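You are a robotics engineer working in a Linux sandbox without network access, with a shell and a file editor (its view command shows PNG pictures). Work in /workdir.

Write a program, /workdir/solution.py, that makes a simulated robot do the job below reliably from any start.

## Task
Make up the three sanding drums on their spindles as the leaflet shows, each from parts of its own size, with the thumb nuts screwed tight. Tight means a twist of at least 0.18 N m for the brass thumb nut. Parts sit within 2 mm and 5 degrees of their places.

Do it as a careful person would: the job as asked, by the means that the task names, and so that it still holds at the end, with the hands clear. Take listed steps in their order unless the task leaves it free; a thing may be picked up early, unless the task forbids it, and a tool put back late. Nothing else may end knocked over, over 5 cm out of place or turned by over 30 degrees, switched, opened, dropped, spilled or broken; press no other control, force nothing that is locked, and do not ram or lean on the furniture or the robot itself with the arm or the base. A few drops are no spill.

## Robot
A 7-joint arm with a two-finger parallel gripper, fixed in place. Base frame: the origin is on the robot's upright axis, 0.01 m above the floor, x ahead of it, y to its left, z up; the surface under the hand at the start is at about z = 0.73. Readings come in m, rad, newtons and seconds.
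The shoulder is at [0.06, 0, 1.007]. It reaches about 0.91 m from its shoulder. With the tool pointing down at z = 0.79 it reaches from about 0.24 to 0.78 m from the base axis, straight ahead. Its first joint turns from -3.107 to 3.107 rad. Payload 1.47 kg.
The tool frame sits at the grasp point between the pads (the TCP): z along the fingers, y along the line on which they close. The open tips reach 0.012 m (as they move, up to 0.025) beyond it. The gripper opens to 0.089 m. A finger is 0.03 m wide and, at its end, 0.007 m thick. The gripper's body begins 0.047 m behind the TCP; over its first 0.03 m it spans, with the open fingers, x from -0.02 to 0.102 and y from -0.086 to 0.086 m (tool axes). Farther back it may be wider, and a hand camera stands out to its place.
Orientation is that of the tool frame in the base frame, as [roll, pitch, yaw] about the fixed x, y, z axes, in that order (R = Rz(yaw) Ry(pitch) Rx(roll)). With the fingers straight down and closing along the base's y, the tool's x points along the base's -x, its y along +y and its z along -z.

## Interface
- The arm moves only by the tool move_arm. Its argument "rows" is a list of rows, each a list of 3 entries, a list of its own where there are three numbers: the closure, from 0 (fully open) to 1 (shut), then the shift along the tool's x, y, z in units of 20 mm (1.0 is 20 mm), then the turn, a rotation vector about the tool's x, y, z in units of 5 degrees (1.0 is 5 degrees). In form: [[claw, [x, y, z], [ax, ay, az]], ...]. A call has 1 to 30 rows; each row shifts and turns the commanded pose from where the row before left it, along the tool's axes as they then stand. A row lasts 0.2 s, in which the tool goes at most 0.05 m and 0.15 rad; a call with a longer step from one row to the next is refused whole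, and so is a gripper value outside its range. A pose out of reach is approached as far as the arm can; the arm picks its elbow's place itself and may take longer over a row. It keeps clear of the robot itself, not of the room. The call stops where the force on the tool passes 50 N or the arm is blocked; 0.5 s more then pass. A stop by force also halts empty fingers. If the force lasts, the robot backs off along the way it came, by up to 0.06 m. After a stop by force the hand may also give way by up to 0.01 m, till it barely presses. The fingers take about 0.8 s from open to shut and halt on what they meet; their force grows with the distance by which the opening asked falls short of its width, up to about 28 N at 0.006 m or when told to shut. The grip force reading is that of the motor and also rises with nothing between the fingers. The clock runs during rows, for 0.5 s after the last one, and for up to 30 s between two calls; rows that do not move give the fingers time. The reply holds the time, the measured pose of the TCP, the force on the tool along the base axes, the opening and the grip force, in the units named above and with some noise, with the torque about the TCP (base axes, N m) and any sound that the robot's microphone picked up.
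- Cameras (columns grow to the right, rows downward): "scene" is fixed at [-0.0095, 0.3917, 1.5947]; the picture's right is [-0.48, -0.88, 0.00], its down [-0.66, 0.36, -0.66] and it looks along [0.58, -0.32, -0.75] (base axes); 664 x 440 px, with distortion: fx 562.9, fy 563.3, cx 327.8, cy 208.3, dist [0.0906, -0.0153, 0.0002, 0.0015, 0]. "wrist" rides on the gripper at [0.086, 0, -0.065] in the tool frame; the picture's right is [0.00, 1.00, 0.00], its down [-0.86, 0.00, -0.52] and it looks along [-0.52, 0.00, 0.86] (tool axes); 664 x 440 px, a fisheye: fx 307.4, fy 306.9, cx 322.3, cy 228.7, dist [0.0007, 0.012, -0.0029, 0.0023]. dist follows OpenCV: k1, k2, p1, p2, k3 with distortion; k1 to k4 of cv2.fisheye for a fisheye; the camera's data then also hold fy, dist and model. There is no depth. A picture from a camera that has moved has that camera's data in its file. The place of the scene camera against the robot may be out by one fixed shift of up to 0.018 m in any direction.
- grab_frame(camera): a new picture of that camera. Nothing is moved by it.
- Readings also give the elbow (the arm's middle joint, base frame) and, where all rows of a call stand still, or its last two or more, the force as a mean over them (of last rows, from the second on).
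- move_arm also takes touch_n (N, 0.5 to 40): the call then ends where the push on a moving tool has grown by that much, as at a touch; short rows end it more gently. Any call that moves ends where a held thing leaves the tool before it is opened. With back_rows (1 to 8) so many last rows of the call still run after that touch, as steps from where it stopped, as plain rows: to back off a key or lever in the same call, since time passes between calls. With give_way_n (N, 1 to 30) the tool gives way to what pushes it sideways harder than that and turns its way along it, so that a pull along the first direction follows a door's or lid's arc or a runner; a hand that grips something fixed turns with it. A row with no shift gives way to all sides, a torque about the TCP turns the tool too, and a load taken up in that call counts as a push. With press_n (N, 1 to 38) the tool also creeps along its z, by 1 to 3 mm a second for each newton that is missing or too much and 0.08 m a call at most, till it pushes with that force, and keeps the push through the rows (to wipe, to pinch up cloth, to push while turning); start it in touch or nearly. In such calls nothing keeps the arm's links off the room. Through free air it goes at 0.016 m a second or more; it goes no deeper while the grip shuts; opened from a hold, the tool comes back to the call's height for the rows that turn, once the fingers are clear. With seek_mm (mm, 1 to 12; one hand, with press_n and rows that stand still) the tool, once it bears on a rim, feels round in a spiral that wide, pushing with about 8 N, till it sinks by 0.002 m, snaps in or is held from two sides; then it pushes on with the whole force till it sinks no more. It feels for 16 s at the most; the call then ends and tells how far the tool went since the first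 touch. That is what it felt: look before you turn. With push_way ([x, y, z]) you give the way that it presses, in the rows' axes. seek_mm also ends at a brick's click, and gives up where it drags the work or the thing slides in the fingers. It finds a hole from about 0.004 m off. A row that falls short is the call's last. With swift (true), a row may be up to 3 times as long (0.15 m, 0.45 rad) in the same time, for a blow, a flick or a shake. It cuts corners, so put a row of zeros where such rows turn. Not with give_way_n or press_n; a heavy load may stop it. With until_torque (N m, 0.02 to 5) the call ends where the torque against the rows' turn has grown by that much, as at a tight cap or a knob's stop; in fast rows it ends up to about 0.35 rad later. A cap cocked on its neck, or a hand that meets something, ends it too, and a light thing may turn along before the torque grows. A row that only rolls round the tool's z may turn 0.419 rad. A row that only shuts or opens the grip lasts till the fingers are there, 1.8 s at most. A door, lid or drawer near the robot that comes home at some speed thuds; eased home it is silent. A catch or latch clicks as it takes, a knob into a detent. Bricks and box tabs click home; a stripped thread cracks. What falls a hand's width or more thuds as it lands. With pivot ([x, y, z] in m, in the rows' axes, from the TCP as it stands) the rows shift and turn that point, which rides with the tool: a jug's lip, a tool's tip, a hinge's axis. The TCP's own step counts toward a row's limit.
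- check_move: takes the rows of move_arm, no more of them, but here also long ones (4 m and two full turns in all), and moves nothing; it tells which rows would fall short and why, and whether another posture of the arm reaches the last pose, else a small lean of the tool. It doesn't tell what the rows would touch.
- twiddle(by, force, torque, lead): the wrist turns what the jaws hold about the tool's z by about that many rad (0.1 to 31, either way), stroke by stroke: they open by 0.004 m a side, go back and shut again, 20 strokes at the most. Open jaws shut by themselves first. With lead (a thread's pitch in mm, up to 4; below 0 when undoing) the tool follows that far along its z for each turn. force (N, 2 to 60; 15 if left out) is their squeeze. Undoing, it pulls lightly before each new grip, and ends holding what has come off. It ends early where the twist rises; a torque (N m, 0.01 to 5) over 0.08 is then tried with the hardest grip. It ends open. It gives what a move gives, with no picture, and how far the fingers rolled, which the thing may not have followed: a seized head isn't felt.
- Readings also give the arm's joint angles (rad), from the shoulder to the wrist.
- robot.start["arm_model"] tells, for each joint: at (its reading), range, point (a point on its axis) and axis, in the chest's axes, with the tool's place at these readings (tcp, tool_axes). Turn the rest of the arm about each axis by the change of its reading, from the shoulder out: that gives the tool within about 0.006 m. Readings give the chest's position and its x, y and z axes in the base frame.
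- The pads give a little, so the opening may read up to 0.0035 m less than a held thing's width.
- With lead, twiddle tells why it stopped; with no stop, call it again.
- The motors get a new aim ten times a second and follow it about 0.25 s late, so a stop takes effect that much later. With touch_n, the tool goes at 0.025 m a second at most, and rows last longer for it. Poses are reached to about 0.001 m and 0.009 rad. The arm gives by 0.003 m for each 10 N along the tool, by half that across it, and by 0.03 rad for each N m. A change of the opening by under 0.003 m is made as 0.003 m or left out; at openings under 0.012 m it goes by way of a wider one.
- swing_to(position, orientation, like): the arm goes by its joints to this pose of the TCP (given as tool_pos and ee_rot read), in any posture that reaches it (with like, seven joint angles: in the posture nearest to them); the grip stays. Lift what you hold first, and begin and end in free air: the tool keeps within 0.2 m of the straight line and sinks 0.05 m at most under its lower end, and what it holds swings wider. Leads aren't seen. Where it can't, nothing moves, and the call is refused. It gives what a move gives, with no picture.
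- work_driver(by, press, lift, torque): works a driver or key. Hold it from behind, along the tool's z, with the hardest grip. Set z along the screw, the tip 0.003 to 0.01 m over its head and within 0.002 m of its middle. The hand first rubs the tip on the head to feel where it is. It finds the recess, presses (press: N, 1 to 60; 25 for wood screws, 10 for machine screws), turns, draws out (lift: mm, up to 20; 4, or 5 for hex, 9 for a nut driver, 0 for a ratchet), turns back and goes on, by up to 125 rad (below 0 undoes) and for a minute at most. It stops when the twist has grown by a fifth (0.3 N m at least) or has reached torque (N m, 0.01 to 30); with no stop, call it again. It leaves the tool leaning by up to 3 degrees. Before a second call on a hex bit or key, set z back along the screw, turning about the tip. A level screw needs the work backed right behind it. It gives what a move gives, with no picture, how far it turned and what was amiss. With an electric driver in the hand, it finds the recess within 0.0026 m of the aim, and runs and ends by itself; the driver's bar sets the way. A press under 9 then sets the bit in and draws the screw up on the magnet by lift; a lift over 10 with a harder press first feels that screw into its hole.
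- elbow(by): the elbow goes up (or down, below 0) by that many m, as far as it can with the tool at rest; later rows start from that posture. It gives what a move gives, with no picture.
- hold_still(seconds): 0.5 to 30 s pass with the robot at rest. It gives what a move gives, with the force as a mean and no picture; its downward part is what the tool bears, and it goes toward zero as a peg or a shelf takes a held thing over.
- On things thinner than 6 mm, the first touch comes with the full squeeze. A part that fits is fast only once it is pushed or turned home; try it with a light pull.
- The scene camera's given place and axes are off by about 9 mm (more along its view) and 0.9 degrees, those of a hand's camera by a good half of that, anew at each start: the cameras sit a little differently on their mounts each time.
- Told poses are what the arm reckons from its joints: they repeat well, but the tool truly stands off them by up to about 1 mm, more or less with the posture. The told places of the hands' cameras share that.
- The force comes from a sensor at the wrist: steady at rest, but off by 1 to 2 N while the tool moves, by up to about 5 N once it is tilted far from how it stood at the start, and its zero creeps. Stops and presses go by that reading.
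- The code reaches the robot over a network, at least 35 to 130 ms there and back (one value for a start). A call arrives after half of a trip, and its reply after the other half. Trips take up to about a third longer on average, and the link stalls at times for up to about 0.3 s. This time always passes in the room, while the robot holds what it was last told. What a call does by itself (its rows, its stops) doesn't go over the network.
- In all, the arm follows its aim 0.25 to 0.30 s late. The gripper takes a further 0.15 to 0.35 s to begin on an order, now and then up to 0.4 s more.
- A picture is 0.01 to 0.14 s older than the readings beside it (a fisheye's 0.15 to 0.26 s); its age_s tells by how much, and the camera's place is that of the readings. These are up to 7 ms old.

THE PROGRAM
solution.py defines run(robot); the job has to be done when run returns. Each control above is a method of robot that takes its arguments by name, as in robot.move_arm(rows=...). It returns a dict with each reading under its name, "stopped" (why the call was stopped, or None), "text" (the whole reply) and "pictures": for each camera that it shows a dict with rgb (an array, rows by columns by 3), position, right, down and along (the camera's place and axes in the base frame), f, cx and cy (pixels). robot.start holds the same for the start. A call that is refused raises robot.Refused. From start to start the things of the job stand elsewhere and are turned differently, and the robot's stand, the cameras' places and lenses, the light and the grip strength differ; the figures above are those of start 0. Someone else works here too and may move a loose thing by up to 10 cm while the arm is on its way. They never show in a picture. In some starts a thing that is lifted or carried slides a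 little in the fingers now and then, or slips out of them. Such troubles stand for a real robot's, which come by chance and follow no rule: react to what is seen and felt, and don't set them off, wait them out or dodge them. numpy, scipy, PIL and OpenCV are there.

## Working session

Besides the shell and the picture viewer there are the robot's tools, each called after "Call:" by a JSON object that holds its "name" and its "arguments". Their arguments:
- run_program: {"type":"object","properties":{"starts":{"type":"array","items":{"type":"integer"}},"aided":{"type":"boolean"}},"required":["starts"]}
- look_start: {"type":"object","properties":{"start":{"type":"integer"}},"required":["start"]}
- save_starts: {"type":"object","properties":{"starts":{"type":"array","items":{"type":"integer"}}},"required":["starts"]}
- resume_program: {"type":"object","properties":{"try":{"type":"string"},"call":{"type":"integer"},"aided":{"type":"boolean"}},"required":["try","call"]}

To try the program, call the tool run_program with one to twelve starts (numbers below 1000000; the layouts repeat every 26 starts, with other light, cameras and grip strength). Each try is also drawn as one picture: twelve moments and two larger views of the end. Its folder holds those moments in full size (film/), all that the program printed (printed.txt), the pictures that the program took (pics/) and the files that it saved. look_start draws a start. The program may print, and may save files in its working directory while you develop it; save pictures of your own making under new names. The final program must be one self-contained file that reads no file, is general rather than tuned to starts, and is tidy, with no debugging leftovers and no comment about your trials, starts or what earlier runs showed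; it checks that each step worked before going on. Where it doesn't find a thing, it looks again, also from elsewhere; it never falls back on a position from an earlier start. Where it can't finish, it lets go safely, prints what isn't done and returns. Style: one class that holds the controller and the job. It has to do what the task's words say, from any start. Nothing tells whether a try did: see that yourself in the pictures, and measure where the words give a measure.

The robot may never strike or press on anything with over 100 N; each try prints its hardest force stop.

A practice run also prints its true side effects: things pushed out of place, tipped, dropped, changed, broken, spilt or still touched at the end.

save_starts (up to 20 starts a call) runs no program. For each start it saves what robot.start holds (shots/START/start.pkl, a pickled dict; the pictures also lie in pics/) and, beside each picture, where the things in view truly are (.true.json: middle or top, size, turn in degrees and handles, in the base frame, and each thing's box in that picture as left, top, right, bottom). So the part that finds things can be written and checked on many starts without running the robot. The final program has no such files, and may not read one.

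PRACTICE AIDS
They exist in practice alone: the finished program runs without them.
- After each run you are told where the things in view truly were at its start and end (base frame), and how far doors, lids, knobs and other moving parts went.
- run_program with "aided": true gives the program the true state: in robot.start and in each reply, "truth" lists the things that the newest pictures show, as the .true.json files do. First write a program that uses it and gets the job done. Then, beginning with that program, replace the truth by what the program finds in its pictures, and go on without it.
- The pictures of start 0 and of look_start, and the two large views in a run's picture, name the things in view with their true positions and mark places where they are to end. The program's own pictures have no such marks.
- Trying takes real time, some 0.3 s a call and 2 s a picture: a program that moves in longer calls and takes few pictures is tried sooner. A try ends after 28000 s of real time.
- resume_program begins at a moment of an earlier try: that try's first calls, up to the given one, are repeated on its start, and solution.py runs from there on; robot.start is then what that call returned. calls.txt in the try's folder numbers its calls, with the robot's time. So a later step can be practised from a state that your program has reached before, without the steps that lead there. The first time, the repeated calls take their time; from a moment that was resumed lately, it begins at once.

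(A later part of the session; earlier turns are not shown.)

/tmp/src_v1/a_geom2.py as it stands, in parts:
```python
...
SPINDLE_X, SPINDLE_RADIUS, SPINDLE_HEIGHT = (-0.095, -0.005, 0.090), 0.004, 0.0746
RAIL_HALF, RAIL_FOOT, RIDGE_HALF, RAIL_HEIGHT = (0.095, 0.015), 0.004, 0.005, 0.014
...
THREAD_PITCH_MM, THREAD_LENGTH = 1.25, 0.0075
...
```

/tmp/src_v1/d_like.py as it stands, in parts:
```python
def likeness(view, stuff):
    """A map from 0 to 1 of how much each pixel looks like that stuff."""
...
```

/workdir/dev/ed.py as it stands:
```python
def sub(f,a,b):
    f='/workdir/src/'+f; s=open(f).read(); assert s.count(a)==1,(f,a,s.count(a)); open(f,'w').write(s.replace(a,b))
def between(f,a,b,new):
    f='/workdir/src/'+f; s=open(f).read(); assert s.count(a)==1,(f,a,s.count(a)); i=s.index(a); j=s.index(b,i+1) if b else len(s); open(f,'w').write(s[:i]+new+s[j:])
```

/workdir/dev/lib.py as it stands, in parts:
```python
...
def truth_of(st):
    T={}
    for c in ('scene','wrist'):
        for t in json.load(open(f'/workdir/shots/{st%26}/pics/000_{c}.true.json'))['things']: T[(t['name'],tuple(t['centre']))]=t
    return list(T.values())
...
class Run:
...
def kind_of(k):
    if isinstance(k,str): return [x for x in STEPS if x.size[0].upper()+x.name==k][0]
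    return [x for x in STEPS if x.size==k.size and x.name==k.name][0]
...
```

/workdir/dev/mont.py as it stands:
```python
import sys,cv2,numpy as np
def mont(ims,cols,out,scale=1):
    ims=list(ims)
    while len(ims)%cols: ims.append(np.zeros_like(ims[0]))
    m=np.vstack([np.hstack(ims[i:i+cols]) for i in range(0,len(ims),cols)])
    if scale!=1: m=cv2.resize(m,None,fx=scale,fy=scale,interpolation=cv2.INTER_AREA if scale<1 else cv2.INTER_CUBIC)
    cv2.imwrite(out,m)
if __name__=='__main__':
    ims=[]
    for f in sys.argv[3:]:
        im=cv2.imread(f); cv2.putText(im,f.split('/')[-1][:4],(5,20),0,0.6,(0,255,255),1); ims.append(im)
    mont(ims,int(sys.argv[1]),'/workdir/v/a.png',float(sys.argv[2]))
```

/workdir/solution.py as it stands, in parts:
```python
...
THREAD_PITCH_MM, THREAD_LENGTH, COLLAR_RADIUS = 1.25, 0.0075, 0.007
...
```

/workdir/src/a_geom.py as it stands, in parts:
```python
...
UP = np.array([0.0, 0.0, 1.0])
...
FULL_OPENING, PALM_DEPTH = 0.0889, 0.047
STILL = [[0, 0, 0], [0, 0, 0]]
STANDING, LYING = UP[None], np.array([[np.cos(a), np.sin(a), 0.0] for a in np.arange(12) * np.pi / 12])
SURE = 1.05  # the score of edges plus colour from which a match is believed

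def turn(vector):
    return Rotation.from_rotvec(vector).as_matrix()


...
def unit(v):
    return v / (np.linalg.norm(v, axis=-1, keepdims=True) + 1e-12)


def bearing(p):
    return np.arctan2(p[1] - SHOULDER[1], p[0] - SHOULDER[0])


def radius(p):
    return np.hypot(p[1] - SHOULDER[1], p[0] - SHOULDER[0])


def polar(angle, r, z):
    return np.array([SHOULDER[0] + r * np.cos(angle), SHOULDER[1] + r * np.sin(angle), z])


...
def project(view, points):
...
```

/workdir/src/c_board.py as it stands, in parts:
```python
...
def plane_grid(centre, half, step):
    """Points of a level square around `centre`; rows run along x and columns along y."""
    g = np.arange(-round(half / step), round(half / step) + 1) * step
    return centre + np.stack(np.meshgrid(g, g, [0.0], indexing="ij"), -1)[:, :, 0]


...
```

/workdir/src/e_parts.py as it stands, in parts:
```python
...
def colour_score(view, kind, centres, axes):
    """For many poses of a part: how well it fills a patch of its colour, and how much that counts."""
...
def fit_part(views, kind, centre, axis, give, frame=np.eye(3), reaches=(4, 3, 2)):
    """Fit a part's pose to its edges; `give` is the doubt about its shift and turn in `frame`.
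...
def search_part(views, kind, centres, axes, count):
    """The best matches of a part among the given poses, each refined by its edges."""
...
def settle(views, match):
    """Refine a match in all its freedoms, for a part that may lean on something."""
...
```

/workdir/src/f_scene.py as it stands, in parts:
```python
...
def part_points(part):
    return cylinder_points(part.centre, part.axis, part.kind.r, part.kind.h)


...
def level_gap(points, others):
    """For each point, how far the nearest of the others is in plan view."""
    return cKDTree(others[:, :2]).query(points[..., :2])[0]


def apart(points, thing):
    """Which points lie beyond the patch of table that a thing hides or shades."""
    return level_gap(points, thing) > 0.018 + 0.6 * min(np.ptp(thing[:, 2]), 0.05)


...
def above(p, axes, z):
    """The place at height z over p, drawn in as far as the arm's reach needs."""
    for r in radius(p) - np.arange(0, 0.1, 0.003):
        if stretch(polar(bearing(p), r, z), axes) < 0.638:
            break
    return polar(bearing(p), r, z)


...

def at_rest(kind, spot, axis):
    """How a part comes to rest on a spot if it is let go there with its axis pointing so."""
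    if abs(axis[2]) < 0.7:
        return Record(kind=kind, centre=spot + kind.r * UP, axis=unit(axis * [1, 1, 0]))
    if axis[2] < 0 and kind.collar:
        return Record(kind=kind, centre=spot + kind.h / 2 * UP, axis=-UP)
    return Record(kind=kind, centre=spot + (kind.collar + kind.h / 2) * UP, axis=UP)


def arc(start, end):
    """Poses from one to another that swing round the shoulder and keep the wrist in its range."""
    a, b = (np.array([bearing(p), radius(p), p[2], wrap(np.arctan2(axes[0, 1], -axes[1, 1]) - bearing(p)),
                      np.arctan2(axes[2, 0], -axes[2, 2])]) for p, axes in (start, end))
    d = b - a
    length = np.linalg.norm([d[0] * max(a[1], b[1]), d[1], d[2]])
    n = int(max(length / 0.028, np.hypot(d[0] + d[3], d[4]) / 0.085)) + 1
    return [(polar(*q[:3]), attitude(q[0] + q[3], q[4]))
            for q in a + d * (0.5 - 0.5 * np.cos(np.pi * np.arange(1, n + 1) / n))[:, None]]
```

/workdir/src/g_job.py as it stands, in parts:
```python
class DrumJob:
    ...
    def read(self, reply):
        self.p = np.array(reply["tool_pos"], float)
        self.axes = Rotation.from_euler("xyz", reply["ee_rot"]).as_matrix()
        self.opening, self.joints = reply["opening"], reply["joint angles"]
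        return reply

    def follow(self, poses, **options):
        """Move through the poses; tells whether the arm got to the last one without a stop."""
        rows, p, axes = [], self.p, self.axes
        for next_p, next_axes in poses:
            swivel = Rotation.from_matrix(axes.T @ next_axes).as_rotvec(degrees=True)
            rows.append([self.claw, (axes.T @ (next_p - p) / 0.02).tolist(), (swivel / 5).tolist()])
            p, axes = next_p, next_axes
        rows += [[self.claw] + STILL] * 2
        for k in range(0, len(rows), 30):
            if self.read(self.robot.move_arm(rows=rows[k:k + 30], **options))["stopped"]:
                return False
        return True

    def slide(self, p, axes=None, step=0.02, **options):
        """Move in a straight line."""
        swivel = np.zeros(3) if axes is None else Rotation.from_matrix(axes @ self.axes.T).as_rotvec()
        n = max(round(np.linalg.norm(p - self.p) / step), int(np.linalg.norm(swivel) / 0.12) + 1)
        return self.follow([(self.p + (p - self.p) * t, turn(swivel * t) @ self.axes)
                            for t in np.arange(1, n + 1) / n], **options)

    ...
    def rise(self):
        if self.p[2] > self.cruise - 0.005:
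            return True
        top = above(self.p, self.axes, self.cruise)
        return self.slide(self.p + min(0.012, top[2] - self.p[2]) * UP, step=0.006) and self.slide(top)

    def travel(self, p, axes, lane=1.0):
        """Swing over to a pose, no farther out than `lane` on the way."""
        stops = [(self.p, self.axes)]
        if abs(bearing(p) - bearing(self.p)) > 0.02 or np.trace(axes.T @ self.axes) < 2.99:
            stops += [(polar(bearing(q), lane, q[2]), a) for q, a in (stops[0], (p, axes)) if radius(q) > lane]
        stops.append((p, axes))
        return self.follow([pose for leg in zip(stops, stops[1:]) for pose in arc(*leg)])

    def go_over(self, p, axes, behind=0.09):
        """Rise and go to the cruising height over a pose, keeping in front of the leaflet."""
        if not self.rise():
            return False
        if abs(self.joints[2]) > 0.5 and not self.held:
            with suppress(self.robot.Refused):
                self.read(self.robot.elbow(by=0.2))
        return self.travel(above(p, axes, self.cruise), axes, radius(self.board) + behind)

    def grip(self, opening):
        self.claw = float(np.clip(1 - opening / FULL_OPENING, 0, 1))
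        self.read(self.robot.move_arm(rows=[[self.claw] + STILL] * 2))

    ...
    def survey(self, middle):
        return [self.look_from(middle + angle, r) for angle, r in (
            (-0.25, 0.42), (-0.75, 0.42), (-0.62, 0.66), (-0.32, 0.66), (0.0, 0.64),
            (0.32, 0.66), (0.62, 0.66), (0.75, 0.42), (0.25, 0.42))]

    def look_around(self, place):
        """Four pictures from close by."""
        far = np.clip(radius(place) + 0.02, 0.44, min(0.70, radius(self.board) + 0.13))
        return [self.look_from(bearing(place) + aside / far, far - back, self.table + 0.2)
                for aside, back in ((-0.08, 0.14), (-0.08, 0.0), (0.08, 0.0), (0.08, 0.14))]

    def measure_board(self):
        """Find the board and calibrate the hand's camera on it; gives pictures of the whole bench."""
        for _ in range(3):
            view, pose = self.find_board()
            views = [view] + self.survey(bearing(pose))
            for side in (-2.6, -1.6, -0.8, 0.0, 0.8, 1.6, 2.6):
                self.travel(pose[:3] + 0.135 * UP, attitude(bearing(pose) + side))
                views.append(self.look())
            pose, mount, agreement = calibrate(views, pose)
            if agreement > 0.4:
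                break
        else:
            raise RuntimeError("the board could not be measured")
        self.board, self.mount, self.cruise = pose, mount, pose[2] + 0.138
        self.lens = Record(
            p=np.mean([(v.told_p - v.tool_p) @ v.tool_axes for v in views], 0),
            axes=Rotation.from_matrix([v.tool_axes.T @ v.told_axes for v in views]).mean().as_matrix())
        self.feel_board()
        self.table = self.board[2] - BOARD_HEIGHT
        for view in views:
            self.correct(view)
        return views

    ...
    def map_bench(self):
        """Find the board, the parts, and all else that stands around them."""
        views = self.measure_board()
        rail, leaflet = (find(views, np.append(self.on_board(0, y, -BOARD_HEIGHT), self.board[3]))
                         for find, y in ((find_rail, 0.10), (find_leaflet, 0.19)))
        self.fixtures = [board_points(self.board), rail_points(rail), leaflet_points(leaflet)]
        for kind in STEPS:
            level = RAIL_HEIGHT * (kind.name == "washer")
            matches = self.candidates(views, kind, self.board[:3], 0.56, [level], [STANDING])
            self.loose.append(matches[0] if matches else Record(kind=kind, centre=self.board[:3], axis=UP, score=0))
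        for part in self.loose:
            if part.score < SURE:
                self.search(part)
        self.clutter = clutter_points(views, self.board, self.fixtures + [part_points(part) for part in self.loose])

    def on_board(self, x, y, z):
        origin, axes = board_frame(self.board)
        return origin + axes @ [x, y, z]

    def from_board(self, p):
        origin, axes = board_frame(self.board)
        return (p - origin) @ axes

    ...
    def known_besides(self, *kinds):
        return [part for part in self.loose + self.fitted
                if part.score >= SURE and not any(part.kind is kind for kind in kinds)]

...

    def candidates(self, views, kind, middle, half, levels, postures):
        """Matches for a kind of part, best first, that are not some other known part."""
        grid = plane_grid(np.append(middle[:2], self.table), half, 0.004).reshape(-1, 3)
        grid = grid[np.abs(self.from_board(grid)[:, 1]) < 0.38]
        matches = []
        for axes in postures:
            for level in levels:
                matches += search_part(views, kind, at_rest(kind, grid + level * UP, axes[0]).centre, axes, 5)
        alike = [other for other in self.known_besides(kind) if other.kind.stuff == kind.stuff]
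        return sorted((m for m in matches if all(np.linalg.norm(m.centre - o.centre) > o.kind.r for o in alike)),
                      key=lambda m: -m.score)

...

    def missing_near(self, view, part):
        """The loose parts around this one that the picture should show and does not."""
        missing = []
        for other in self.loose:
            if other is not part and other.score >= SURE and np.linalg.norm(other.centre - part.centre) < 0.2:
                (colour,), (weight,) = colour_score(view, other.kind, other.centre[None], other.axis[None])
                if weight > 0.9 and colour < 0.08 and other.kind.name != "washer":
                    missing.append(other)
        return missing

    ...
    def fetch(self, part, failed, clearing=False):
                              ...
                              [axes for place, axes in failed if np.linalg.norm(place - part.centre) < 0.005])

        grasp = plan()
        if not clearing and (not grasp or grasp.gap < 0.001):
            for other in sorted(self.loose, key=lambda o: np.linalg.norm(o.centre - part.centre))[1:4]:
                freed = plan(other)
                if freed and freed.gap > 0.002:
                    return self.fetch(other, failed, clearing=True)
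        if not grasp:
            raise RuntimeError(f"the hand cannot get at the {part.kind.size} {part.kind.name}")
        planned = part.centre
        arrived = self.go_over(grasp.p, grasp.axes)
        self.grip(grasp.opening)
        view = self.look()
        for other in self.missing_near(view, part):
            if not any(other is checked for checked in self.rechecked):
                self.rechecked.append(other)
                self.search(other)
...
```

```bash
cd /workdir && ls runs | tail -30; ls runs/022_start33; head -20 runs/022_start33/calls.txt; grep -n "off target" runs/*/printed.txt | head -20; python3 - <<'E'
import pickle
s=pickle.load(open('shots/0/start.pkl','rb'))
print(s['arm_model'])
E
```

```text
012_start12
012_start24
012_start8
013_start10
013_start15
013_start2
013_start20
013_start8
014_start10
015_start10
016_start12
016_start20
016_start24
016_start4
017_start20
018_start20
019_start4
020_start15
020_start17
020_start20
020_start21
020_start22
021_start27
021_start29
021_start31
021_start32
022_start33
022_start35
022_start39
022_start40
calls.txt
film
film.png
log.pkl
pics
printed.txt
solution.py
1 3.8 s swing_to
2 6.5 s move_arm
3 7.7 s hold_still
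4 7.8 s grab_frame
5 10.9 s move_arm
6 12.1 s hold_still
7 12.2 s grab_frame
8 15.4 s move_arm
9 16.6 s hold_still
10 16.8 s grab_frame
11 19.5 s move_arm
12 20.7 s hold_still
13 20.8 s grab_frame
14 24.0 s move_arm
15 25.1 s hold_still
16 25.3 s grab_frame
17 28.1 s move_arm
18 29.2 s hold_still
19 29.4 s grab_frame
20 32.1 s move_arm
runs/016_start20/printed.txt:253:!! off target 1063 [-38.3 -69.9  -1.2] 116.7 [-0.721, 1.124, -0.052, 0.471, 0.236, 1.719, 0.836]
runs/016_start20/printed.txt:283:off target 1063 [-38.3 -69.9  -1.2] 116.7 [-0.721, 1.124, -0.052, 0.471, 0.236, 1.719, 0.836]
runs/022_start33/printed.txt:7:!! off target 82 [-47.2  87.    2.6] 0.4 [-3.058, -1.005, 1.592, 1.861, 1.258, 1.121, -0.716]
runs/022_start33/printed.txt:8:!! off target 85 [-173.9   -4.4    2.6] 12.9 [-3.06, -1.005, 1.597, 1.852, 1.257, 1.122, -0.716]
runs/022_start39/printed.txt:228:!! off target 1035 [  7.8   1.2 -18.8] 2.6 [-1.147, 0.07, 0.963, 2.234, -0.028, 0.513, -0.016]
runs/022_start39/printed.txt:249:off target 1035 [  7.8   1.2 -18.8] 2.6 [-1.147, 0.07, 0.963, 2.234, -0.028, 0.513, -0.016]
{'at': [-0.7011, -0.23475, 0.14242, 2.06577, 0.03421, 1.30882, 2.57122], 'range': [[-3.05433, 3.05433], [-2.02458, 2.05949], [-3.05433, 3.05433], [-0.05236, 3.15905], [-3.05433, 3.05433], [-1.65806, 3.10669], [-3.05433, 3.05433]], 'point': [[0.06, 0.0, 0.0], [0.06, 0.0, 0.0], [0.0079, 0.044, 0.285], [0.0513, 0.0171, 0.2971], [0.3479, -0.1705, 0.2831], [0.3479, -0.1705, 0.2831], [0.4118, -0.2116, 0.186]], 'axis': [[0.0, 0.0, 1.0], [0.645, 0.7641, 0.0], [-0.1778, 0.1501, 0.9726], [0.5331, 0.8454, -0.033], [0.8124, -0.5224, -0.2593], [0.5408, 0.8411, 0.0], [-0.0003, 0.0001, -1.0]], 'slides': [False, False, False, False, False, False, False], 'tcp': [0.4117, -0.2115, 0.0362], 'tool_axes': [[-1.0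, 0.001, 0.0003], [0.001, 1.0, 0.0001], [-0.0003, 0.0001, -1.0]]}
```

```bash
cd /workdir && grep -h "  pick " runs/02[0-2]*/printed.txt | sed 's/.*\[\(.*\)\].*/\1/' | awk -F, '{ if ($3>0.35 || $3<-0.35) print }' | head -40; grep -c "  pick " runs/02[0-2]*/printed.txt
```

```text
0.581, 1.094, -0.518, 0.96, -0.052, 0.548, 0.784
-0.094, 0.244, -0.351, 1.969, 0.099, 0.948, -0.073
-0.41, 0.688, -0.389, 1.326, 0.262, 1.18, -0.138
0.236, 0.14, -0.866, 2.157, 0.14, 0.899, -0.103
0.045, 0.792, -0.726, 1.293, 0.524, 1.251, 0.079
0.042, 0.398, -0.908, 1.923, 0.374, 1.002, -0.264
0.337, 0.871, -0.77, 1.178, 0.578, 1.306, 1.292
-0.007, 0.78, -0.363, 1.168, 0.269, 1.236, -1.347
0.408, 0.874, -0.707, 1.175, 0.543, 1.272, 1.311
0.216, 0.787, -0.377, 1.159, 0.279, 1.253, -1.709
-0.274, 0.99, -0.492, 0.831, 0.412, 1.403, -0.145
-0.304, 0.867, -0.407, 1.028, 0.319, 1.302, -0.14
0.169, 0.096, -0.351, 2.159, 0.037, 0.894, 2.59
-0.349, 0.829, -0.452, 1.155, 0.401, 0.969, -0.188
-0.257, 0.874, -0.489, 1.0, 0.379, 1.346, 0.36
-0.157, 0.457, -0.417, 1.655, 0.199, 1.068, -0.824
-0.747, 0.841, -0.527, 1.157, 0.464, 0.986, -0.218
-0.892, 0.607, -0.424, 1.428, 0.258, 1.161, -0.15
-0.6, -0.145, -0.377, 2.374, -0.073, 0.906, 0.056
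-1.058, 0.927, -0.457, 1.061, 0.483, 0.803, -0.223
-0.682, 0.927, -0.539, 0.927, 0.428, 1.374, 1.41
-0.681, 0.983, -0.452, 1.04, 0.234, 0.981, 0.658
-0.733, 0.848, -0.468, 1.171, 0.862, 0.965, 1.944
-0.826, 0.016, -0.534, 2.208, 0.01, 0.915, -0.009
-0.178, 0.845, -0.552, 1.169, 0.485, 0.981, -0.223
-0.454, 0.805, -0.424, 1.11, 0.316, 1.293, -0.15
-0.325, 0.784, -0.398, 1.136, 0.288, 1.283, -0.134
0.443, 0.274, -0.567, 1.951, 0.18, 0.965, -0.129
0.548, -0.047, -0.565, 2.295, -0.042, 0.885, 0.033
0.742, 0.024, -0.452, 2.225, 0.019, 0.892, -0.017
0.283, 0.428, -0.55, 1.752, 0.257, 1.035, -0.166
0.778, 0.785, -0.391, 1.218, 0.394, 0.949, -0.386
1.093, 0.609, -0.407, 1.435, 0.251, 1.15, -0.145
1.367, 0.401, -0.375, 1.735, 0.166, 1.035, -0.108
0.281, 0.099, -0.442, 2.131, 0.052, 0.922, -0.042
0.159, 0.606, -0.469, 1.456, 0.286, 1.148, -0.166
-0.433, 1.124, -0.653, 0.752, 0.686, 0.972, -0.225
0.07, 0.962, -0.503, 0.845, 0.412, 1.412, 1.414
-0.023, 0.99, -0.473, 0.778, 0.394, 1.438, 1.251
0.157, 0.981, -0.483, 0.805, 0.403, 1.436, 1.424
runs/020_start15/printed.txt:18
runs/020_start17/printed.txt:20
runs/020_start20/printed.txt:23
runs/020_start21/printed.txt:20
runs/020_start22/printed.txt:20
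runs/021_start27/printed.txt:22
runs/021_start29/printed.txt:20
runs/021_start31/printed.txt:20
runs/021_start32/printed.txt:22
runs/022_start33/printed.txt:26
runs/022_start35/printed.txt:8
runs/022_start39/printed.txt:26
runs/022_start40/printed.txt:33
```

```bash
cd /workdir && cat > /tmp/t.py <<'E'
exec(open('dev/lib.py').read())
P=[];O={}
for st in range(26):
    T=truth_of(st)
    if st==0: print([t['name'] for t in T])
    b=[t for t in T if 'board' in t['name'] or 'stand' in t['name']]
    if st==0: print(b)
E
python3 /tmp/t.py; grep -h "^!! search" runs/02*/printed.txt | sed 's/call.*moved/moved/' | awk '{print}' | cut -c4-130 | head -90
```

```text
['small flange', 'small rubber drum', 'small sanding sleeve', 'small washer', 'medium flange', 'medium rubber drum', 'medium sanding sleeve', 'medium washer', 'large flange', 'large rubber drum', 'large sanding sleeve', 'large washer', 'brass thumb nut', 'brass thumb nut', 'brass thumb nut']
[]
search Sdrum True moved 1 at [-301.   16.    1.] tilt 0 score 1.61 err (0.6, 0) cpu 2
search Lwasher True moved 1 at [-66.  99.  -6.] tilt 0 score 1.96 err (1.0, 0) cpu 1
search Sflange True moved 134 at [-106. -133.  -18.] tilt 0 score 1.87 err (0.7, 0) cpu 1
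search Snut True moved 37 at [ 45. 169. -17.] tilt 180 score 1.69 err (0.9, 180) cpu 2
search Snut True moved 8 at [ 44. 161. -17.] tilt 180 score 1.66 err None cpu 2
search Snut True moved 18 at [225.   2. -12.] tilt 0 score 1.46 err (1.0, 0) cpu 2
search Lflange True moved 78 at [-134. -105.  -18.] tilt 0 score 1.77 err (2.3, 0) cpu 1
search Ldrum True moved 71 at [-122. -111.    1.] tilt 0 score 1.60 err (0.9, 0) cpu 2
search Sflange True moved 3 at [-260.   16.  -18.] tilt 0 score 1.67 err (0.5, 0) cpu 1
search Mdrum True moved 169 at [-337. -182.    1.] tilt 0 score 1.75 err (0.4, 0) cpu 2
search Mflange True moved 60 at [-137. -196.  -18.] tilt 0 score 1.72 err (1.0, 0) cpu 1
search Lflange True moved 60 at [-184. -170.  -17.] tilt 1 score 1.67 err (0.7, 180) cpu 1
search Snut True moved 1 at [-95.  -0.  75.] tilt 0 score 1.58 err (0.6, 0) cpu 2
search Ssleeve True moved 1 at [314. -77.   0.] tilt 0 score 1.43 err (1.3, 0) cpu 1
search Ssleeve True moved 26 at [ 270. -159.   -1.] tilt 0 score 1.37 err (1.6, 0) cpu 1
search Snut True moved 0 at [219. -44. -14.] tilt 1 score 1.43 err (2.0, 0) cpu 2
search Lflange True moved 2 at [-361.   -2.  -18.] tilt 0 score 1.78 err (1.1, 0) cpu 1
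search Sdrum True moved 3 at [-194.  144.    1.] tilt 0 score 1.59 err (0.7, 0) cpu 2
search Ssleeve True moved 36 at [355.  15.  -7.] tilt 90 score 1.33 err (0.3, 90) cpu 1
search Ssleeve True moved 4 at [358.  14.  -7.] tilt 90 score 1.34 err (0.7, 90) cpu 1
search Mnut True moved 2 at [-137.  151.  -14.] tilt 1 score 1.54 err (2.3, 0) cpu 3
search Mdrum True moved 2 at [  33. -142.    1.] tilt 0 score 1.43 err (6.0, 0) cpu 2
search Ssleeve True moved 2 at [363. 193.  -0.] tilt 1 score 1.73 err (7.6, 0) cpu 1
search Msleeve True moved 1 at [273.  47.   0.] tilt 0 score 1.45 err (5.6, 0) cpu 0
search Lsleeve True moved 3 at [ 124. -173.    0.] tilt 0 score 1.11 err (5.3, 0) cpu 0
search Swasher True moved 0 at [  5. 101.  -6.] tilt 0 score 1.90 err (5.8, 0) cpu 1
search Mwasher True moved 1 at [ 73. 100.  -6.] tilt 0 score 1.94 err (5.9, 0) cpu 1
search Lnut True moved 2 at [202.  61. -12.] tilt 0 score 1.42 err (6.3, 0) cpu 3
search Sflange True moved 54 at [ -43. -125.  -18.] tilt 0 score 1.65 err (5.6, 0) cpu 1
search Sflange True moved 2 at [-96.   1.   4.] tilt 0 score 1.46 err (6.0, 0) cpu 2
search Mdrum True moved 98 at [  -4. -232.    1.] tilt 0 score 1.51 err (5.1, 0) cpu 1
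search Mflange True moved 26 at [   1. -115.  -18.] tilt 0 score 1.67 err (5.2, 0) cpu 1
search Mflange True moved 2 at [-5.  2.  4.] tilt 0 score 1.60 err (6.4, 0) cpu 1
search Lflange True moved 100 at [-208.  -60.  -18.] tilt 0 score 1.65 err (6.5, 0) cpu 1
search Lflange True moved 62 at [   2. -110.  -18.] tilt 0 score 1.62 err (5.6, 0) cpu 1
search Lflange True moved 0 at [   2. -110.  -18.] tilt 0 score 1.59 err (5.5, 0) cpu 1
search Lflange True moved 2 at [90.  2.  4.] tilt 0 score 1.76 err (6.4, 0) cpu 1
search Sdrum True moved 39 at [-334.  116.   -9.] tilt 90 score 1.33 err (6.3, 90) cpu 2
search Sdrum True moved 14 at [-242.   -6.   -9.] tilt 90 score 1.36 err (5.2, 90) cpu 1
search Sdrum True moved 6 at [-238.  -28.   -9.] tilt 90 score 1.28 err (5.0, 90) cpu 1
search Sdrum True moved 0 at [-238.  -28.   -9.] tilt 90 score 1.26 err (5.2, 90) cpu 1
search Sdrum True moved 1 at [-116.  -98.    1.] tilt 0 score 1.24 err (8.0, 0) cpu 2
search Mdrum True moved 2 at [ -44. -186.    1.] tilt 0 score 1.29 err (7.4, 0) cpu 2
search Ssleeve True moved 1 at [296.  95.   0.] tilt 0 score 1.34 err (8.2, 0) cpu 1
search Msleeve True moved 2 at [ 240. -107.    0.] tilt 0 score 1.30 err (7.7, 0) cpu 0
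search Lsleeve True moved 3 at [ 167. -159.    0.] tilt 0 score 1.07 err (7.6, 0) cpu 4
search Swasher True moved 640 at [  5. 102.  -6.] tilt 0 score 1.79 err (7.9, 0) cpu 14
search Mwasher True moved 1 at [ 71. 102.  -6.] tilt 0 score 1.82 err (8.5, 0) cpu 1
search Mnut True moved 401 at [ -60. -100.  -12.] tilt 0 score 1.35 err (7.4, 0) cpu 26
search Lnut True moved 325 at [ 28. -97. -12.] tilt 0 score 1.33 err (7.8, 0) cpu 24
search Sflange True moved 2 at [-215.  -14.  -18.] tilt 0 score 1.57 err (8.3, 0) cpu 1
search Sflange True moved 2 at [-96.   2.   4.] tilt 0 score 1.43 err (7.6, 0) cpu 1
search Mflange True moved 24 at [-293.    2.  -18.] tilt 0 score 1.71 err (7.6, 0) cpu 1
search Mflange True moved 3 at [-290.    2.  -18.] tilt 0 score 1.59 err (7.8, 0) cpu 1
search Mflange True moved 2 at [-5.  2.  4.] tilt 0 score 1.47 err (7.9, 0) cpu 1
search Lflange True moved 2 at [92.  2.  4.] tilt 0 score 1.72 err (7.7, 0) cpu 1
search Sdrum True moved 324 at [   6. -308.   -9.] tilt 90 score 1.10 err (763.1, 90) cpu 75
search Sdrum True moved 218 at [ 216. -366.   -9.] tilt 90 score 1.11 err (718.4, 90) cpu 2
search Sdrum True moved 203 at [  68. -227.   86.] tilt 0 score 1.05 err (866.4, 90) cpu 107
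search Sdrum True moved 128 at [ -35. -302.   85.] tilt 90 score 1.10 err (861.3, 90) cpu 38
search Sdrum True moved 216 at [ 173. -358.   85.] tilt 90 score 1.06 err (811.8, 90) cpu 71
search Sdrum True moved 182 at [  46. -227.   67.] tilt 90 score 1.05 err (852.6, 90) cpu 110
search Sdrum True moved 1 at [  45. -226.   67.] tilt 90 score 1.05 err (853.1, 90) cpu 109
search Sdrum False moved 0 at [  45. -226.   67.] tilt 90 score 0.00 err (853.1, 90) cpu 119
search Mflange True moved 92 at [-227.   40.  -18.] tilt 0 score 1.68 err (2.3, 0) cpu 1
search Mflange True moved 19 at [ -12. -112.  -18.] tilt 0 score 1.64 err (1.3, 0) cpu 2
search Lflange True moved 24 at [  66. -110.  -18.] tilt 0 score 1.60 err (1.7, 0) cpu 2
search Mdrum True moved 55 at [   7. -109.    1.] tilt 0 score 1.61 err (0.8, 0) cpu 1
search Mdrum True moved 16 at [   7. -109.    1.] tilt 0 score 1.69 err (1.2, 0) cpu 1
search Ssleeve True moved 59 at [-10. -96.  -7.] tilt 90 score 1.38 err (1.6, 90) cpu 1
search Ssleeve True moved 126 at [-144. -150.   -7.] tilt 90 score 1.49 err (1.3, 90) cpu 1
search Msleeve True moved 103 at [ 273. -190.   -1.] tilt 90 score 1.59 err (0.4, 90) cpu 1
search Msleeve True moved 64 at [ 310. -249.   -1.] tilt 90 score 1.45 err (1.5, 90) cpu 1
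search Lsleeve True moved 135 at [  37. -140.    6.] tilt 90 score 1.48 err (1.2, 90) cpu 1
search Lsleeve True moved 51 at [134. -93.   6.] tilt 90 score 1.48 err (1.2, 90) cpu 1
search Mwasher True moved 366 at [ 97. 363.  59.] tilt 42 score 1.05 err (315.3, 136) cpu 24
search Mwasher False moved 0 at [ 97. 363.  59.] tilt 42 score 0.00 err (315.3, 136) cpu 20
search Mflange True moved 114 at [-142. -140.  -18.] tilt 0 score 1.76 err (0.3, 0) cpu 1
search Mflange True moved 74 at [ -84. -120.  -18.] tilt 0 score 1.77 err (0.5, 0) cpu 1
search Sdrum True moved 105 at [-176.   72.   -9.] tilt 90 score 1.35 err (0.7, 90) cpu 1
search Sdrum True moved 81 at [-292.   14.   -9.] tilt 90 score 1.27 err (0.5, 90) cpu 2
search Ldrum True moved 152 at [-200.  172.    4.] tilt 87 score 1.39 err (0.4, 90) cpu 1
search Ldrum True moved 115 at [-169.   62.    3.] tilt 90 score 1.34 err (0.8, 90) cpu 1
search Lsleeve True moved 67 at [296. -62.  -1.] tilt 0 score 1.39 err None cpu 0
search Ssleeve True moved 51 at [407. -86.  -7.] tilt 90 score 1.50 err None cpu 1
search Ssleeve True moved 7 at [384. -88.  -7.] tilt 90 score 1.32 err None cpu 1
search Msleeve True moved 25 at [   6. -134.   -1.] tilt 90 score 1.47 err None cpu 1
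search Msleeve True moved 19 at [  -6. -131.    0.] tilt 0 score 1.32 err None cpu 0
search Lwasher True moved 1 at [-66. 100.  -6.] tilt 0 score 1.97 err (0.2, 0) cpu 1
search Lwasher True moved 16 at [40. 37.  2.] tilt 0 score 1.91 err (0.1, 0) cpu 1
```

View /workdir/runs/022_start39/film.png

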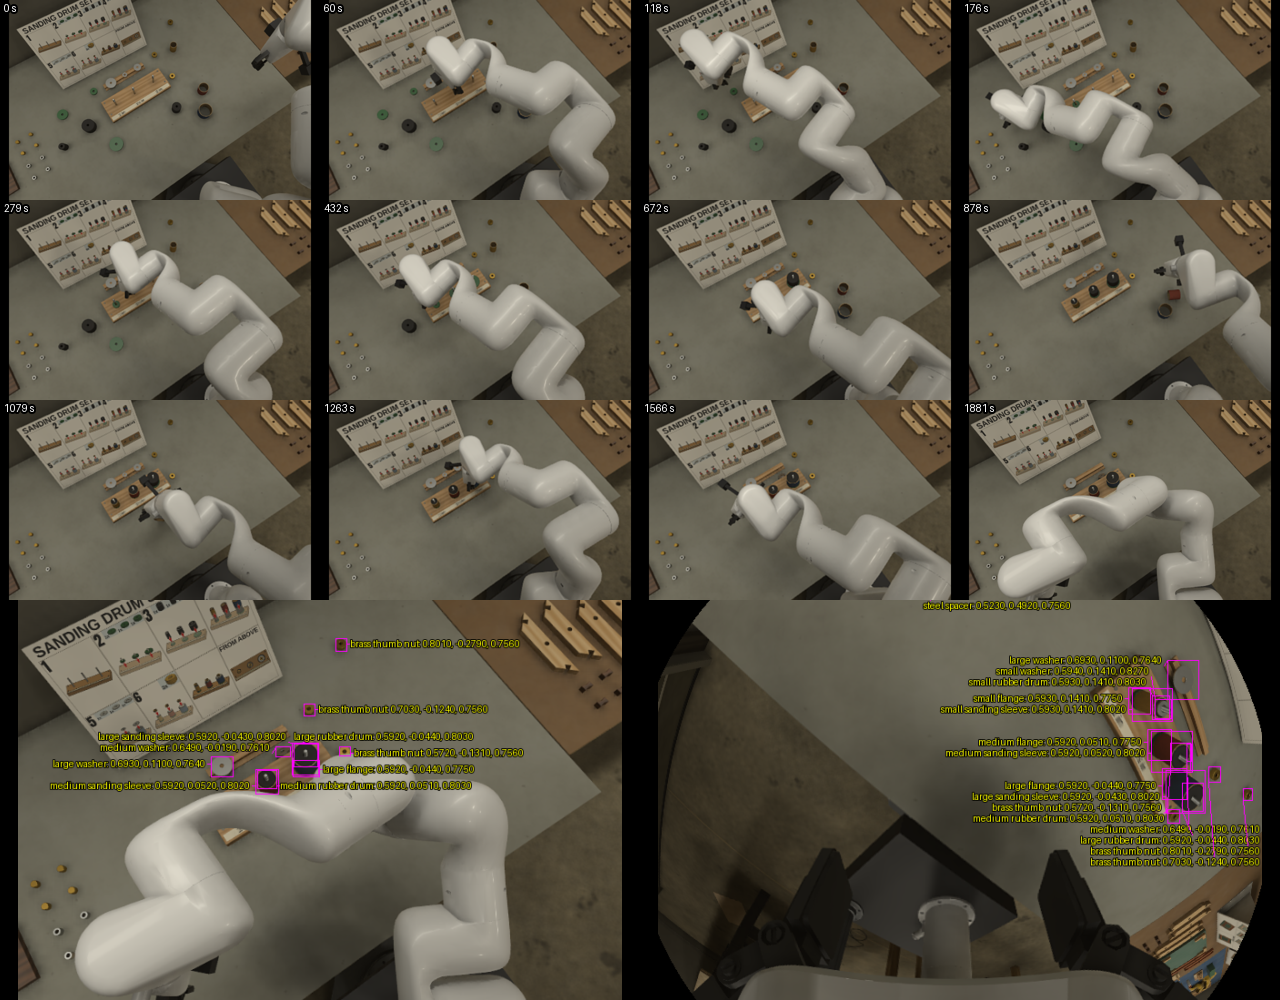

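```bash
cd /workdir && cp -r src src_v2 && cat > /tmp/e.py <<'E'
exec(open('dev/ed.py').read())
sub('g_job.py','agreement > 0.4','agreement > 0.58')
between('g_job.py','    def follow(','    def slide(','''    def follow(self, poses, **options):
        """Move through the poses; tells whether the arm got to the last one without a stop."""
        for k in range(0, len(poses), 28):
            rows, p, axes = [], self.p, self.axes
            for next_p, next_axes in poses[k:k + 28]:
                swivel = Rotation.from_matrix(axes.T @ next_axes).as_rotvec(degrees=True)
                rows.append([self.claw, (axes.T @ (next_p - p) / 0.02).tolist(), (swivel / 5).tolist()])
                p, axes = next_p, next_axes
            reply = self.read(self.robot.move_arm(rows=rows + [[self.claw] + STILL] * 2, **options))
            if reply["stopped"] or np.linalg.norm(self.p - p) > 0.012 or np.trace(axes.T @ self.axes) < 2.99:
                return False
        return True

''')
between('g_job.py','    def travel(','    def grip(','''    def travel(self, p, axes, lane=1.0):
        """Swing over to a pose with the elbow up, no farther out than `lane` on the way."""
        if abs(self.joints[2]) > (0.9 if self.held else 0.45):
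            with suppress(self.robot.Refused):
                self.read(self.robot.elbow(by=0.2))
        stops = [(self.p, self.axes)]
        if abs(bearing(p) - bearing(self.p)) > 0.02 or np.trace(axes.T @ self.axes) < 2.99:
            stops += [(polar(bearing(q), lane, q[2]), a) for q, a in (stops[0], (p, axes)) if radius(q) > lane]
        stops.append((p, axes))
        return all(self.follow(arc(*leg, 0.02 if self.held else 0.028)) for leg in zip(stops, stops[1:]))

    def go_over(self, p, axes, behind=0.09):
        """Rise and go to the cruising height over a pose, keeping in front of the leaflet."""
        return self.rise() and self.travel(above(p, axes, self.cruise), axes, radius(self.board) + behind)

''')
sub('f_scene.py','def arc(start, end):','def arc(start, end, step):')
sub('f_scene.py','length / 0.028','length / step')
between('f_scene.py','def at_rest(','def arc(','''def middle_height(kind, axis):
    """How high a part's middle is over its lowest point."""
    aslant = np.hypot(axis[0], axis[1])
    return max(kind.r * aslant + kind.h / 2 * abs(axis[2]),
               COLLAR_RADIUS * aslant + (kind.h / 2 + kind.collar) * axis[2])


def at_rest(kind, spot, axis):
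    """How a part comes to rest on a spot if it is let go there with its axis pointing so."""
    if abs(axis[2]) < 0.7:
        axis = unit(axis * [1, 1, 0])
    else:
        axis = -UP if axis[2] < 0 and kind.collar else UP
    return Record(kind=kind, centre=spot + middle_height(kind, axis) * UP, axis=axis)


def postures(kind):
    """Groups of axes, each of one slant, with which a fallen part may stand, lie or lean."""
    slants = {"flange": (25, 45, 65, 90), "washer": (25, 45, 65), "nut": (45, 90, 135)}.get(kind.name, (90,))
    groups = [UP[None]] + [-UP[None]] * (kind.collar > 0)
    for slant in np.radians(slants):
        headings = np.radians(range(0, 180 if slant > 1.5 and not kind.collar else 360, 15))
        groups.append(np.array([turn([0, 0, heading]) @ turn([0, slant, 0]) @ UP for heading in headings]))
    return groups


''')
sub('a_geom.py','STANDING, LYING = UP[None], np.array([[np.cos(a), np.sin(a), 0.0] for a in np.arange(12) * np.pi / 12])\n','')
between('g_job.py','    def candidates(','    def missing_near(','''    def resting_places(self, kind, middle, half):
        """Groups of spots round `middle` where a part may lie: on the table, rail, board, parts and spindles."""
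        board, rail, leaflet = self.fixtures
        grid = plane_grid(middle * [1, 1, 0], half, 0.004).reshape(-1, 3)
        x, y, _ = self.from_board(grid).T
        grid = grid[(np.abs(y) < 0.38) & (level_gap(grid, leaflet) > 0.008) & ((y < 0.28) | (np.abs(x) > 0.15))]
        groups = [grid + self.table * UP,
                  grid[level_gap(grid, rail) < 0.012] + (self.table + RAIL_HEIGHT) * UP,
                  grid[level_gap(grid, board) < 0.008] + self.board[2] * UP]
        for other in self.known_besides(kind):
            on_top = level_gap(grid, other.centre[None]) < other.kind.r
            groups.append(grid[on_top] + part_points(other)[:, 2].max() * UP)
        for height in np.arange(kind.seat % THREAD_LENGTH, SPINDLE_HEIGHT, THREAD_LENGTH):
            groups.append(np.array([self.on_board(x, 0, height) for x in SPINDLE_X]))
        return groups

    def candidates(self, views, kind, places, postures):
        """Matches for a kind of part, best first, that are not some other known part."""
        matches = []
        for spots in places:
            for axes in postures:
                matches += search_part(views, kind, spots + middle_height(kind, axes[0]) * UP, axes, 5)
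        alike = [other for other in self.known_besides(kind) if other.kind.stuff == kind.stuff]
        return sorted((m for m in matches if all(np.linalg.norm(m.centre - o.centre) > o.kind.r for o in alike)),
                      key=lambda m: -self.trust(m))

    def trust(self, match):
        """A match counts for less where something strange stood from the first."""
        if self.clutter is None:
            return match.score
        return match.score - 0.2 * (np.linalg.norm((self.clutter - match.centre)[:, :2], axis=1).min() < 0.008)

    def search(self, part):
        """Look for a part that is not where it was thought to be: close by, then all over the bench."""
        def matches(middle, half):
            return self.candidates(views, kind, self.resting_places(kind, middle, half), postures(kind))

        kind, places, part.score = part.kind, [part.centre], 0
        self.rise()
        self.grip(FULL_OPENING)
        for sweep, enough in ((None, 1.15 * SURE), (0.0, 1.1 * SURE), (0.12, SURE), (-0.12, 0.85 * SURE)):
            if sweep is not None:
                views = self.survey(bearing(self.board) + sweep)
                places = distinct([m.centre for m in matches(self.board[:3], 0.6)], 0.08)[:3]
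            for place in places:
                views = self.look_around(place)
                best = max([settle(views, m) for m in matches(place, 0.2)[:6]] + [part], key=self.trust)
                if self.trust(best) >= enough:
                    vars(part).update(vars(best), score=max(best.score, SURE))
                    return True
        return False

''')
sub('f_scene.py','def apart(points','''def distinct(points, gap):
    """Those of the points that are not within `gap` of an earlier one."""
    return [p for k, p in enumerate(points) if all(np.linalg.norm(p - q) > gap for q in points[:k])]


def apart(points''')
sub('g_job.py','''            level = RAIL_HEIGHT * (kind.name == "washer")
            matches = self.candidates(views, kind, self.board[:3], 0.56, [level], [STANDING])
''','''            on_table, on_rail = self.resting_places(kind, self.board[:3], 0.56)[:2]
            matches = self.candidates(views, kind, [on_rail if kind.name == "washer" else on_table], [UP[None]])
''')
sub('g_job.py','''        if not grasp:
            raise''','''        if not grasp or grasp.gap < -0.004:
            raise''')
E
python3 /tmp/e.py && cat > dev/t_search.py <<'E'
exec(open('dev/lib.py').read())
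import re,time
def true_of(truth,kind,near):
    T=[t for t in truth or [] if (kind.name if kind.name!='drum' else 'rubber') in t['name'] and (kind.name=='nut' or kind.size in t['name'])]
    if not T: return None
    t=dict(min(T,key=lambda t:np.linalg.norm(t['centre']-near))); t['centre']=t['centre']+UP*kind.collar/2*np.cos(np.radians(t['tilt'])); return t
only=os.environ.get('ONLY','')
for pat in sys.argv[1:]:
  for d in sorted(glob.glob('runs/'+pat)):
    R=Run(d[5:]); j=R.job
    for l in open(d+'/printed.txt'):
        m=re.match(r'!! search (\w+) (\w+) call (\d+) v (\d+) \+ (\d+)',l)
        if not m or only not in m[1]: continue
        k=kind_of(m[1]); i=int(m[4]); V=R[i:i+4]
        j.loose,j.fitted=pickle.loads(V[0].state)
        for p in j.loose+j.fitted: p.kind=kind_of(p.kind)
        part=[p for p in j.loose if p.kind is k][0]
        t0=time.process_time()
        M=j.candidates(V,k,j.resting_places(k,part.centre,0.2),postures(k)); S=sorted([settle(V,m) for m in M[:6]],key=lambda m:-j.trust(m))
        t=true_of(sum([v.truth or [] for v in V],[]),k,S[0].centre if S else part.centre)
        f=lambda m:'%.2f t%.0f e%s'%(j.trust(m),np.degrees(np.arccos(np.clip(m.axis[2],-1,1))),t and round(np.linalg.norm(m.centre-t['centre'])*1000,1))
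        far=[m for m in M if S and np.linalg.norm(m.centre-S[0].centre)>0.04]
        print(d[5:],m[1],i,'true tilt',t and t['tilt'],'|',*[f(m)+';' for m in S[:2]],'| next',far and f(far[0]),'n',len(M),'cpu %.0f'%(time.process_time()-t0),flush=True)
E
python3 dev/t_search.py '022_start39' '022_start40' '021*' '020*'
```

```text
022_start39 Mflange 25 true tilt 0 | 1.68 t0 e2.3; 1.45 t9 e2.7; | next 0.62 t27 e146.4 n 22 cpu 1
022_start39 Mflange 32 true tilt 0 | 1.64 t0 e1.3; 1.61 t3 e1.4; | next 0.68 t65 e144.0 n 25 cpu 2
022_start39 Lflange 44 true tilt 0 | 1.60 t0 e1.7; 1.34 t19 e4.3; | next 0.75 t65 e135.1 n 43 cpu 3
022_start39 Mdrum 61 true tilt 0 | 1.61 t0 e0.8; 0.64 t90 e4.2; | next 0.50 t90 e160.5 n 5 cpu 1
022_start39 Mdrum 68 true tilt 0 | 1.69 t0 e1.2; 0.77 t90 e3.9; | next 0.51 t90 e163.9 n 5 cpu 1
022_start39 Ssleeve 85 true tilt 90 | 1.38 t90 e1.6; 0.66 t0 e11.4; | next [] n 3 cpu 0
022_start39 Ssleeve 92 true tilt 90 | 1.49 t90 e1.3; 0.78 t0 e10.7; | next 0.55 t0 e348.9 n 7 cpu 1
022_start39 Msleeve 107 true tilt 90 | 1.59 t90 e0.4; 0.67 t0 e9.6; | next [] n 2 cpu 0
022_start39 Msleeve 114 true tilt 90 | 1.45 t90 e1.5; 0.61 t0 e5.4; | next [] n 2 cpu 0
022_start39 Lsleeve 129 true tilt 90 | 1.48 t90 e1.2; 0.43 t9 e21.3; | next [] n 2 cpu 0
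022_start39 Lsleeve 139 true tilt 90 | 1.48 t90 e1.2; 0.49 t0 e21.5; | next [] n 3 cpu 0
022_start39 Mwasher 159 true tilt 136 | 0.78 t65 e122.3; 0.62 t45 e187.8; | next 0.62 t45 e187.8 n 11 cpu 2
022_start39 Mwasher 227 true tilt 136 | 0.85 t53 e183.4; 0.80 t45 e183.6; | next [] n 5 cpu 1
022_start40 Mflange 26 true tilt 0 | 1.76 t0 e0.3; 1.69 t2 e0.4; | next 0.68 t65 e154.7 n 23 cpu 2
022_start40 Mflange 33 true tilt 0 | 1.77 t0 e0.5; 1.68 t1 e0.6; | next 0.66 t90 e224.5 n 20 cpu 2
022_start40 Sdrum 50 true tilt 90 | 1.35 t90 e0.7; 0.62 t0 e14.7; | next 0.45 t0 e75.9 n 6 cpu 1
022_start40 Sdrum 57 true tilt 90 | 1.27 t90 e0.5; 0.66 t90 e143.2; | next 0.66 t90 e143.2 n 7 cpu 1
022_start40 Ldrum 77 true tilt 90 | 1.32 t90 e0.5; 0.90 t0 e3.8; | next [] n 2 cpu 0
022_start40 Ldrum 84 true tilt 90 | 1.34 t90 e0.8; 0.67 t0 e2.8; | next 0.63 t0 e186.5 n 10 cpu 1
022_start40 Lsleeve 100 true tilt None | 1.35 t0 eNone; | next [] n 1 cpu 0
022_start40 Ssleeve 107 true tilt None | 1.50 t90 eNone; 0.68 t0 eNone; | next 0.68 t0 eNone n 7 cpu 0
022_start40 Ssleeve 114 true tilt None | 1.32 t90 eNone; 0.66 t0 eNone; | next 0.54 t0 eNone n 6 cpu 0
022_start40 Msleeve 129 true tilt None | 1.47 t90 eNone; 0.36 t3 eNone; | next [] n 2 cpu 0
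022_start40 Msleeve 139 true tilt None | 1.32 t0 eNone; | next [] n 1 cpu 0
022_start40 Lwasher 166 true tilt 0 | 1.97 t0 e0.2; 1.89 t0 e0.5; | next 0.80 t65 e140.4 n 38 cpu 3
022_start40 Lwasher 173 true tilt 0 | 1.91 t0 e0.1; 1.83 t0 e0.1; | next 0.87 t45 e94.5 n 51 cpu 3
022_start40 Lnut 197 true tilt 0 | 1.46 t0 e0.6; 1.32 t180 e4.8; | next 1.02 t47 e264.6 n 13 cpu 2
021_start27 Sflange 24 true tilt 0 | 1.67 t0 e0.5; 1.57 t2 e0.2; | next 0.83 t46 e228.5 n 8 cpu 1
021_start27 Mdrum 57 true tilt 0 | 1.75 t0 e0.4; 0.98 t90 e190.1; | next 0.98 t90 e190.1 n 6 cpu 0
021_start29 Mflange 25 true tilt 0 | 1.72 t0 e1.0; 1.55 t11 e0.9; | next 0.62 t65 e199.8 n 10 cpu 1
021_start29 Lflange 37 true tilt 180 | 1.66 t0 e0.8; 1.53 t7 e0.4; | next 0.71 t45 e245.7 n 33 cpu 3
021_start29 Snut 98 true tilt 0 | 1.58 t0 e0.6; 1.41 t176 e0.8; | next 0.84 t135 e85.0 n 46 cpu 2
021_start31 Ssleeve 54 true tilt 0 | 1.43 t0 e1.3; 0.78 t0 e160.2; | next 0.78 t0 e160.2 n 14 cpu 1
021_start31 Ssleeve 61 true tilt 0 | 1.38 t0 e1.2; 0.74 t0 e238.3; | next 0.74 t0 e238.3 n 8 cpu 0
021_start31 Snut 101 true tilt 0 | 1.40 t0 e1.3; 1.39 t180 e4.3; | next 0.82 t0 e169.2 n 16 cpu 2
021_start32 Lflange 31 true tilt 0 | 1.78 t0 e1.1; 1.68 t0 e1.2; | next 0.73 t65 e353.0 n 7 cpu 1
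021_start32 Sdrum 43 true tilt 0 | 1.59 t0 e0.7; 0.65 t90 e117.0; | next 0.65 t90 e117.0 n 5 cpu 1
021_start32 Ssleeve 65 true tilt 90 | 1.33 t90 e0.3; 0.70 t0 e7.5; | next 0.66 t0 e150.8 n 6 cpu 0
021_start32 Ssleeve 72 true tilt 90 | 1.34 t90 e0.7; 0.70 t0 e153.7; | next 0.70 t0 e153.7 n 7 cpu 0
021_start32 Mnut 121 true tilt 0 | 1.48 t0 e1.0; 1.36 t180 e5.4; | next 0.72 t180 e172.5 n 25 cpu 3
020_start17 Sdrum 36 true tilt 0 | 1.61 t0 e0.6; 0.66 t90 e13.1; | next 0.61 t90 e102.0 n 5 cpu 1
020_start17 Lwasher 86 true tilt 0 | 1.96 t0 e1.0; 1.88 t0 e1.2; | next 0.88 t45 e142.6 n 40 cpu 4
020_start20 Sflange 23 true tilt 0 | 1.87 t0 e0.7; 1.82 t1 e1.1; | next 0.53 t90 e225.3 n 6 cpu 2
020_start20 Snut 102 true tilt 180 | 1.69 t180 e0.9; 1.46 t12 e2.9; | next 0.75 t90 e177.9 n 12 cpu 1
020_start20 Snut 109 true tilt None | 1.66 t180 eNone; 1.37 t10 eNone; | next 0.82 t90 eNone n 11 cpu 1
020_start20 Snut 117 true tilt 0 | 1.46 t0 e1.0; 1.32 t180 e4.5; | next 0.86 t0 e168.2 n 15 cpu 2
020_start21 Lflange 33 true tilt 0 | 1.77 t0 e2.3; 1.27 t25 e13.6; | next 0.85 t90 e160.8 n 26 cpu 2
020_start22 Ldrum 54 true tilt 0 | 1.60 t0 e0.9; 0.77 t90 e4.1; | next 0.65 t0 e162.8 n 5 cpu 1
```

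```bash
cd /workdir && cat > /tmp/t.py <<'E'
exec(open('dev/lib.py').read())
R=Run('022_start39'); j=R.job; k=kind_of('Mwasher'); c=np.array([0.649,-0.019,0.761]); print(j.from_board(c))
a=turn([0,0,j.board[3]])@np.array([0,np.sin(0.77),np.cos(0.77)])
ims=[]
for i in (159,160,161,162,166,167):
    v=R[i]; u=project(v,c); print(i,j.from_board(v.p),colour_score(v,k,c[None],a[None]),fit_part([v],k,c,a,np.array([0.002]*3+[0.1]*3))[2])
    s=45
    ims.append(cv2.resize(cv2.getRectSubPix(np.clip(v.tone[:,:,::-1]*190,0,255).astype(np.uint8),(2*s,2*s),tuple(map(float,u))),(360,360),interpolation=cv2.INTER_CUBIC))
    ims.append(cv2.cvtColor(cv2.resize(cv2.getRectSubPix((likeness(v,'steel')*255).astype(np.uint8),(2*s,2*s),tuple(map(float,u))),(360,360)),cv2.COLOR_GRAY2BGR))
cv2.imwrite('/tmp/a.png',np.vstack([np.hstack(ims[i:i+4]) for i in (0,4,8)]))
E
python3 /tmp/t.py
```

```text
[ 0.0639  0.0567 -0.0101]
159 [ 0.0764 -0.0535  0.2784] (array([0.]), array([1.], dtype=float32)) 0.6515151515151515
160 [0.0847 0.0865 0.2776] (array([0.]), array([1.], dtype=float32)) 0.9848484848484849
161 [-0.0915  0.0713  0.2773] (array([0.0013]), array([1.], dtype=float32)) 0.8181818181818182
162 [-0.0569 -0.0651  0.2776] (array([-0.0018]), array([1.], dtype=float32)) 0.6818181818181818
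166 [0.2122 0.1645 0.3791] (array([0.]), array([1.], dtype=float32)) 0.8636363636363636
167 [-0.0143  0.1598  0.3787] (array([0.]), array([1.], dtype=float32)) 0.8636363636363636
```

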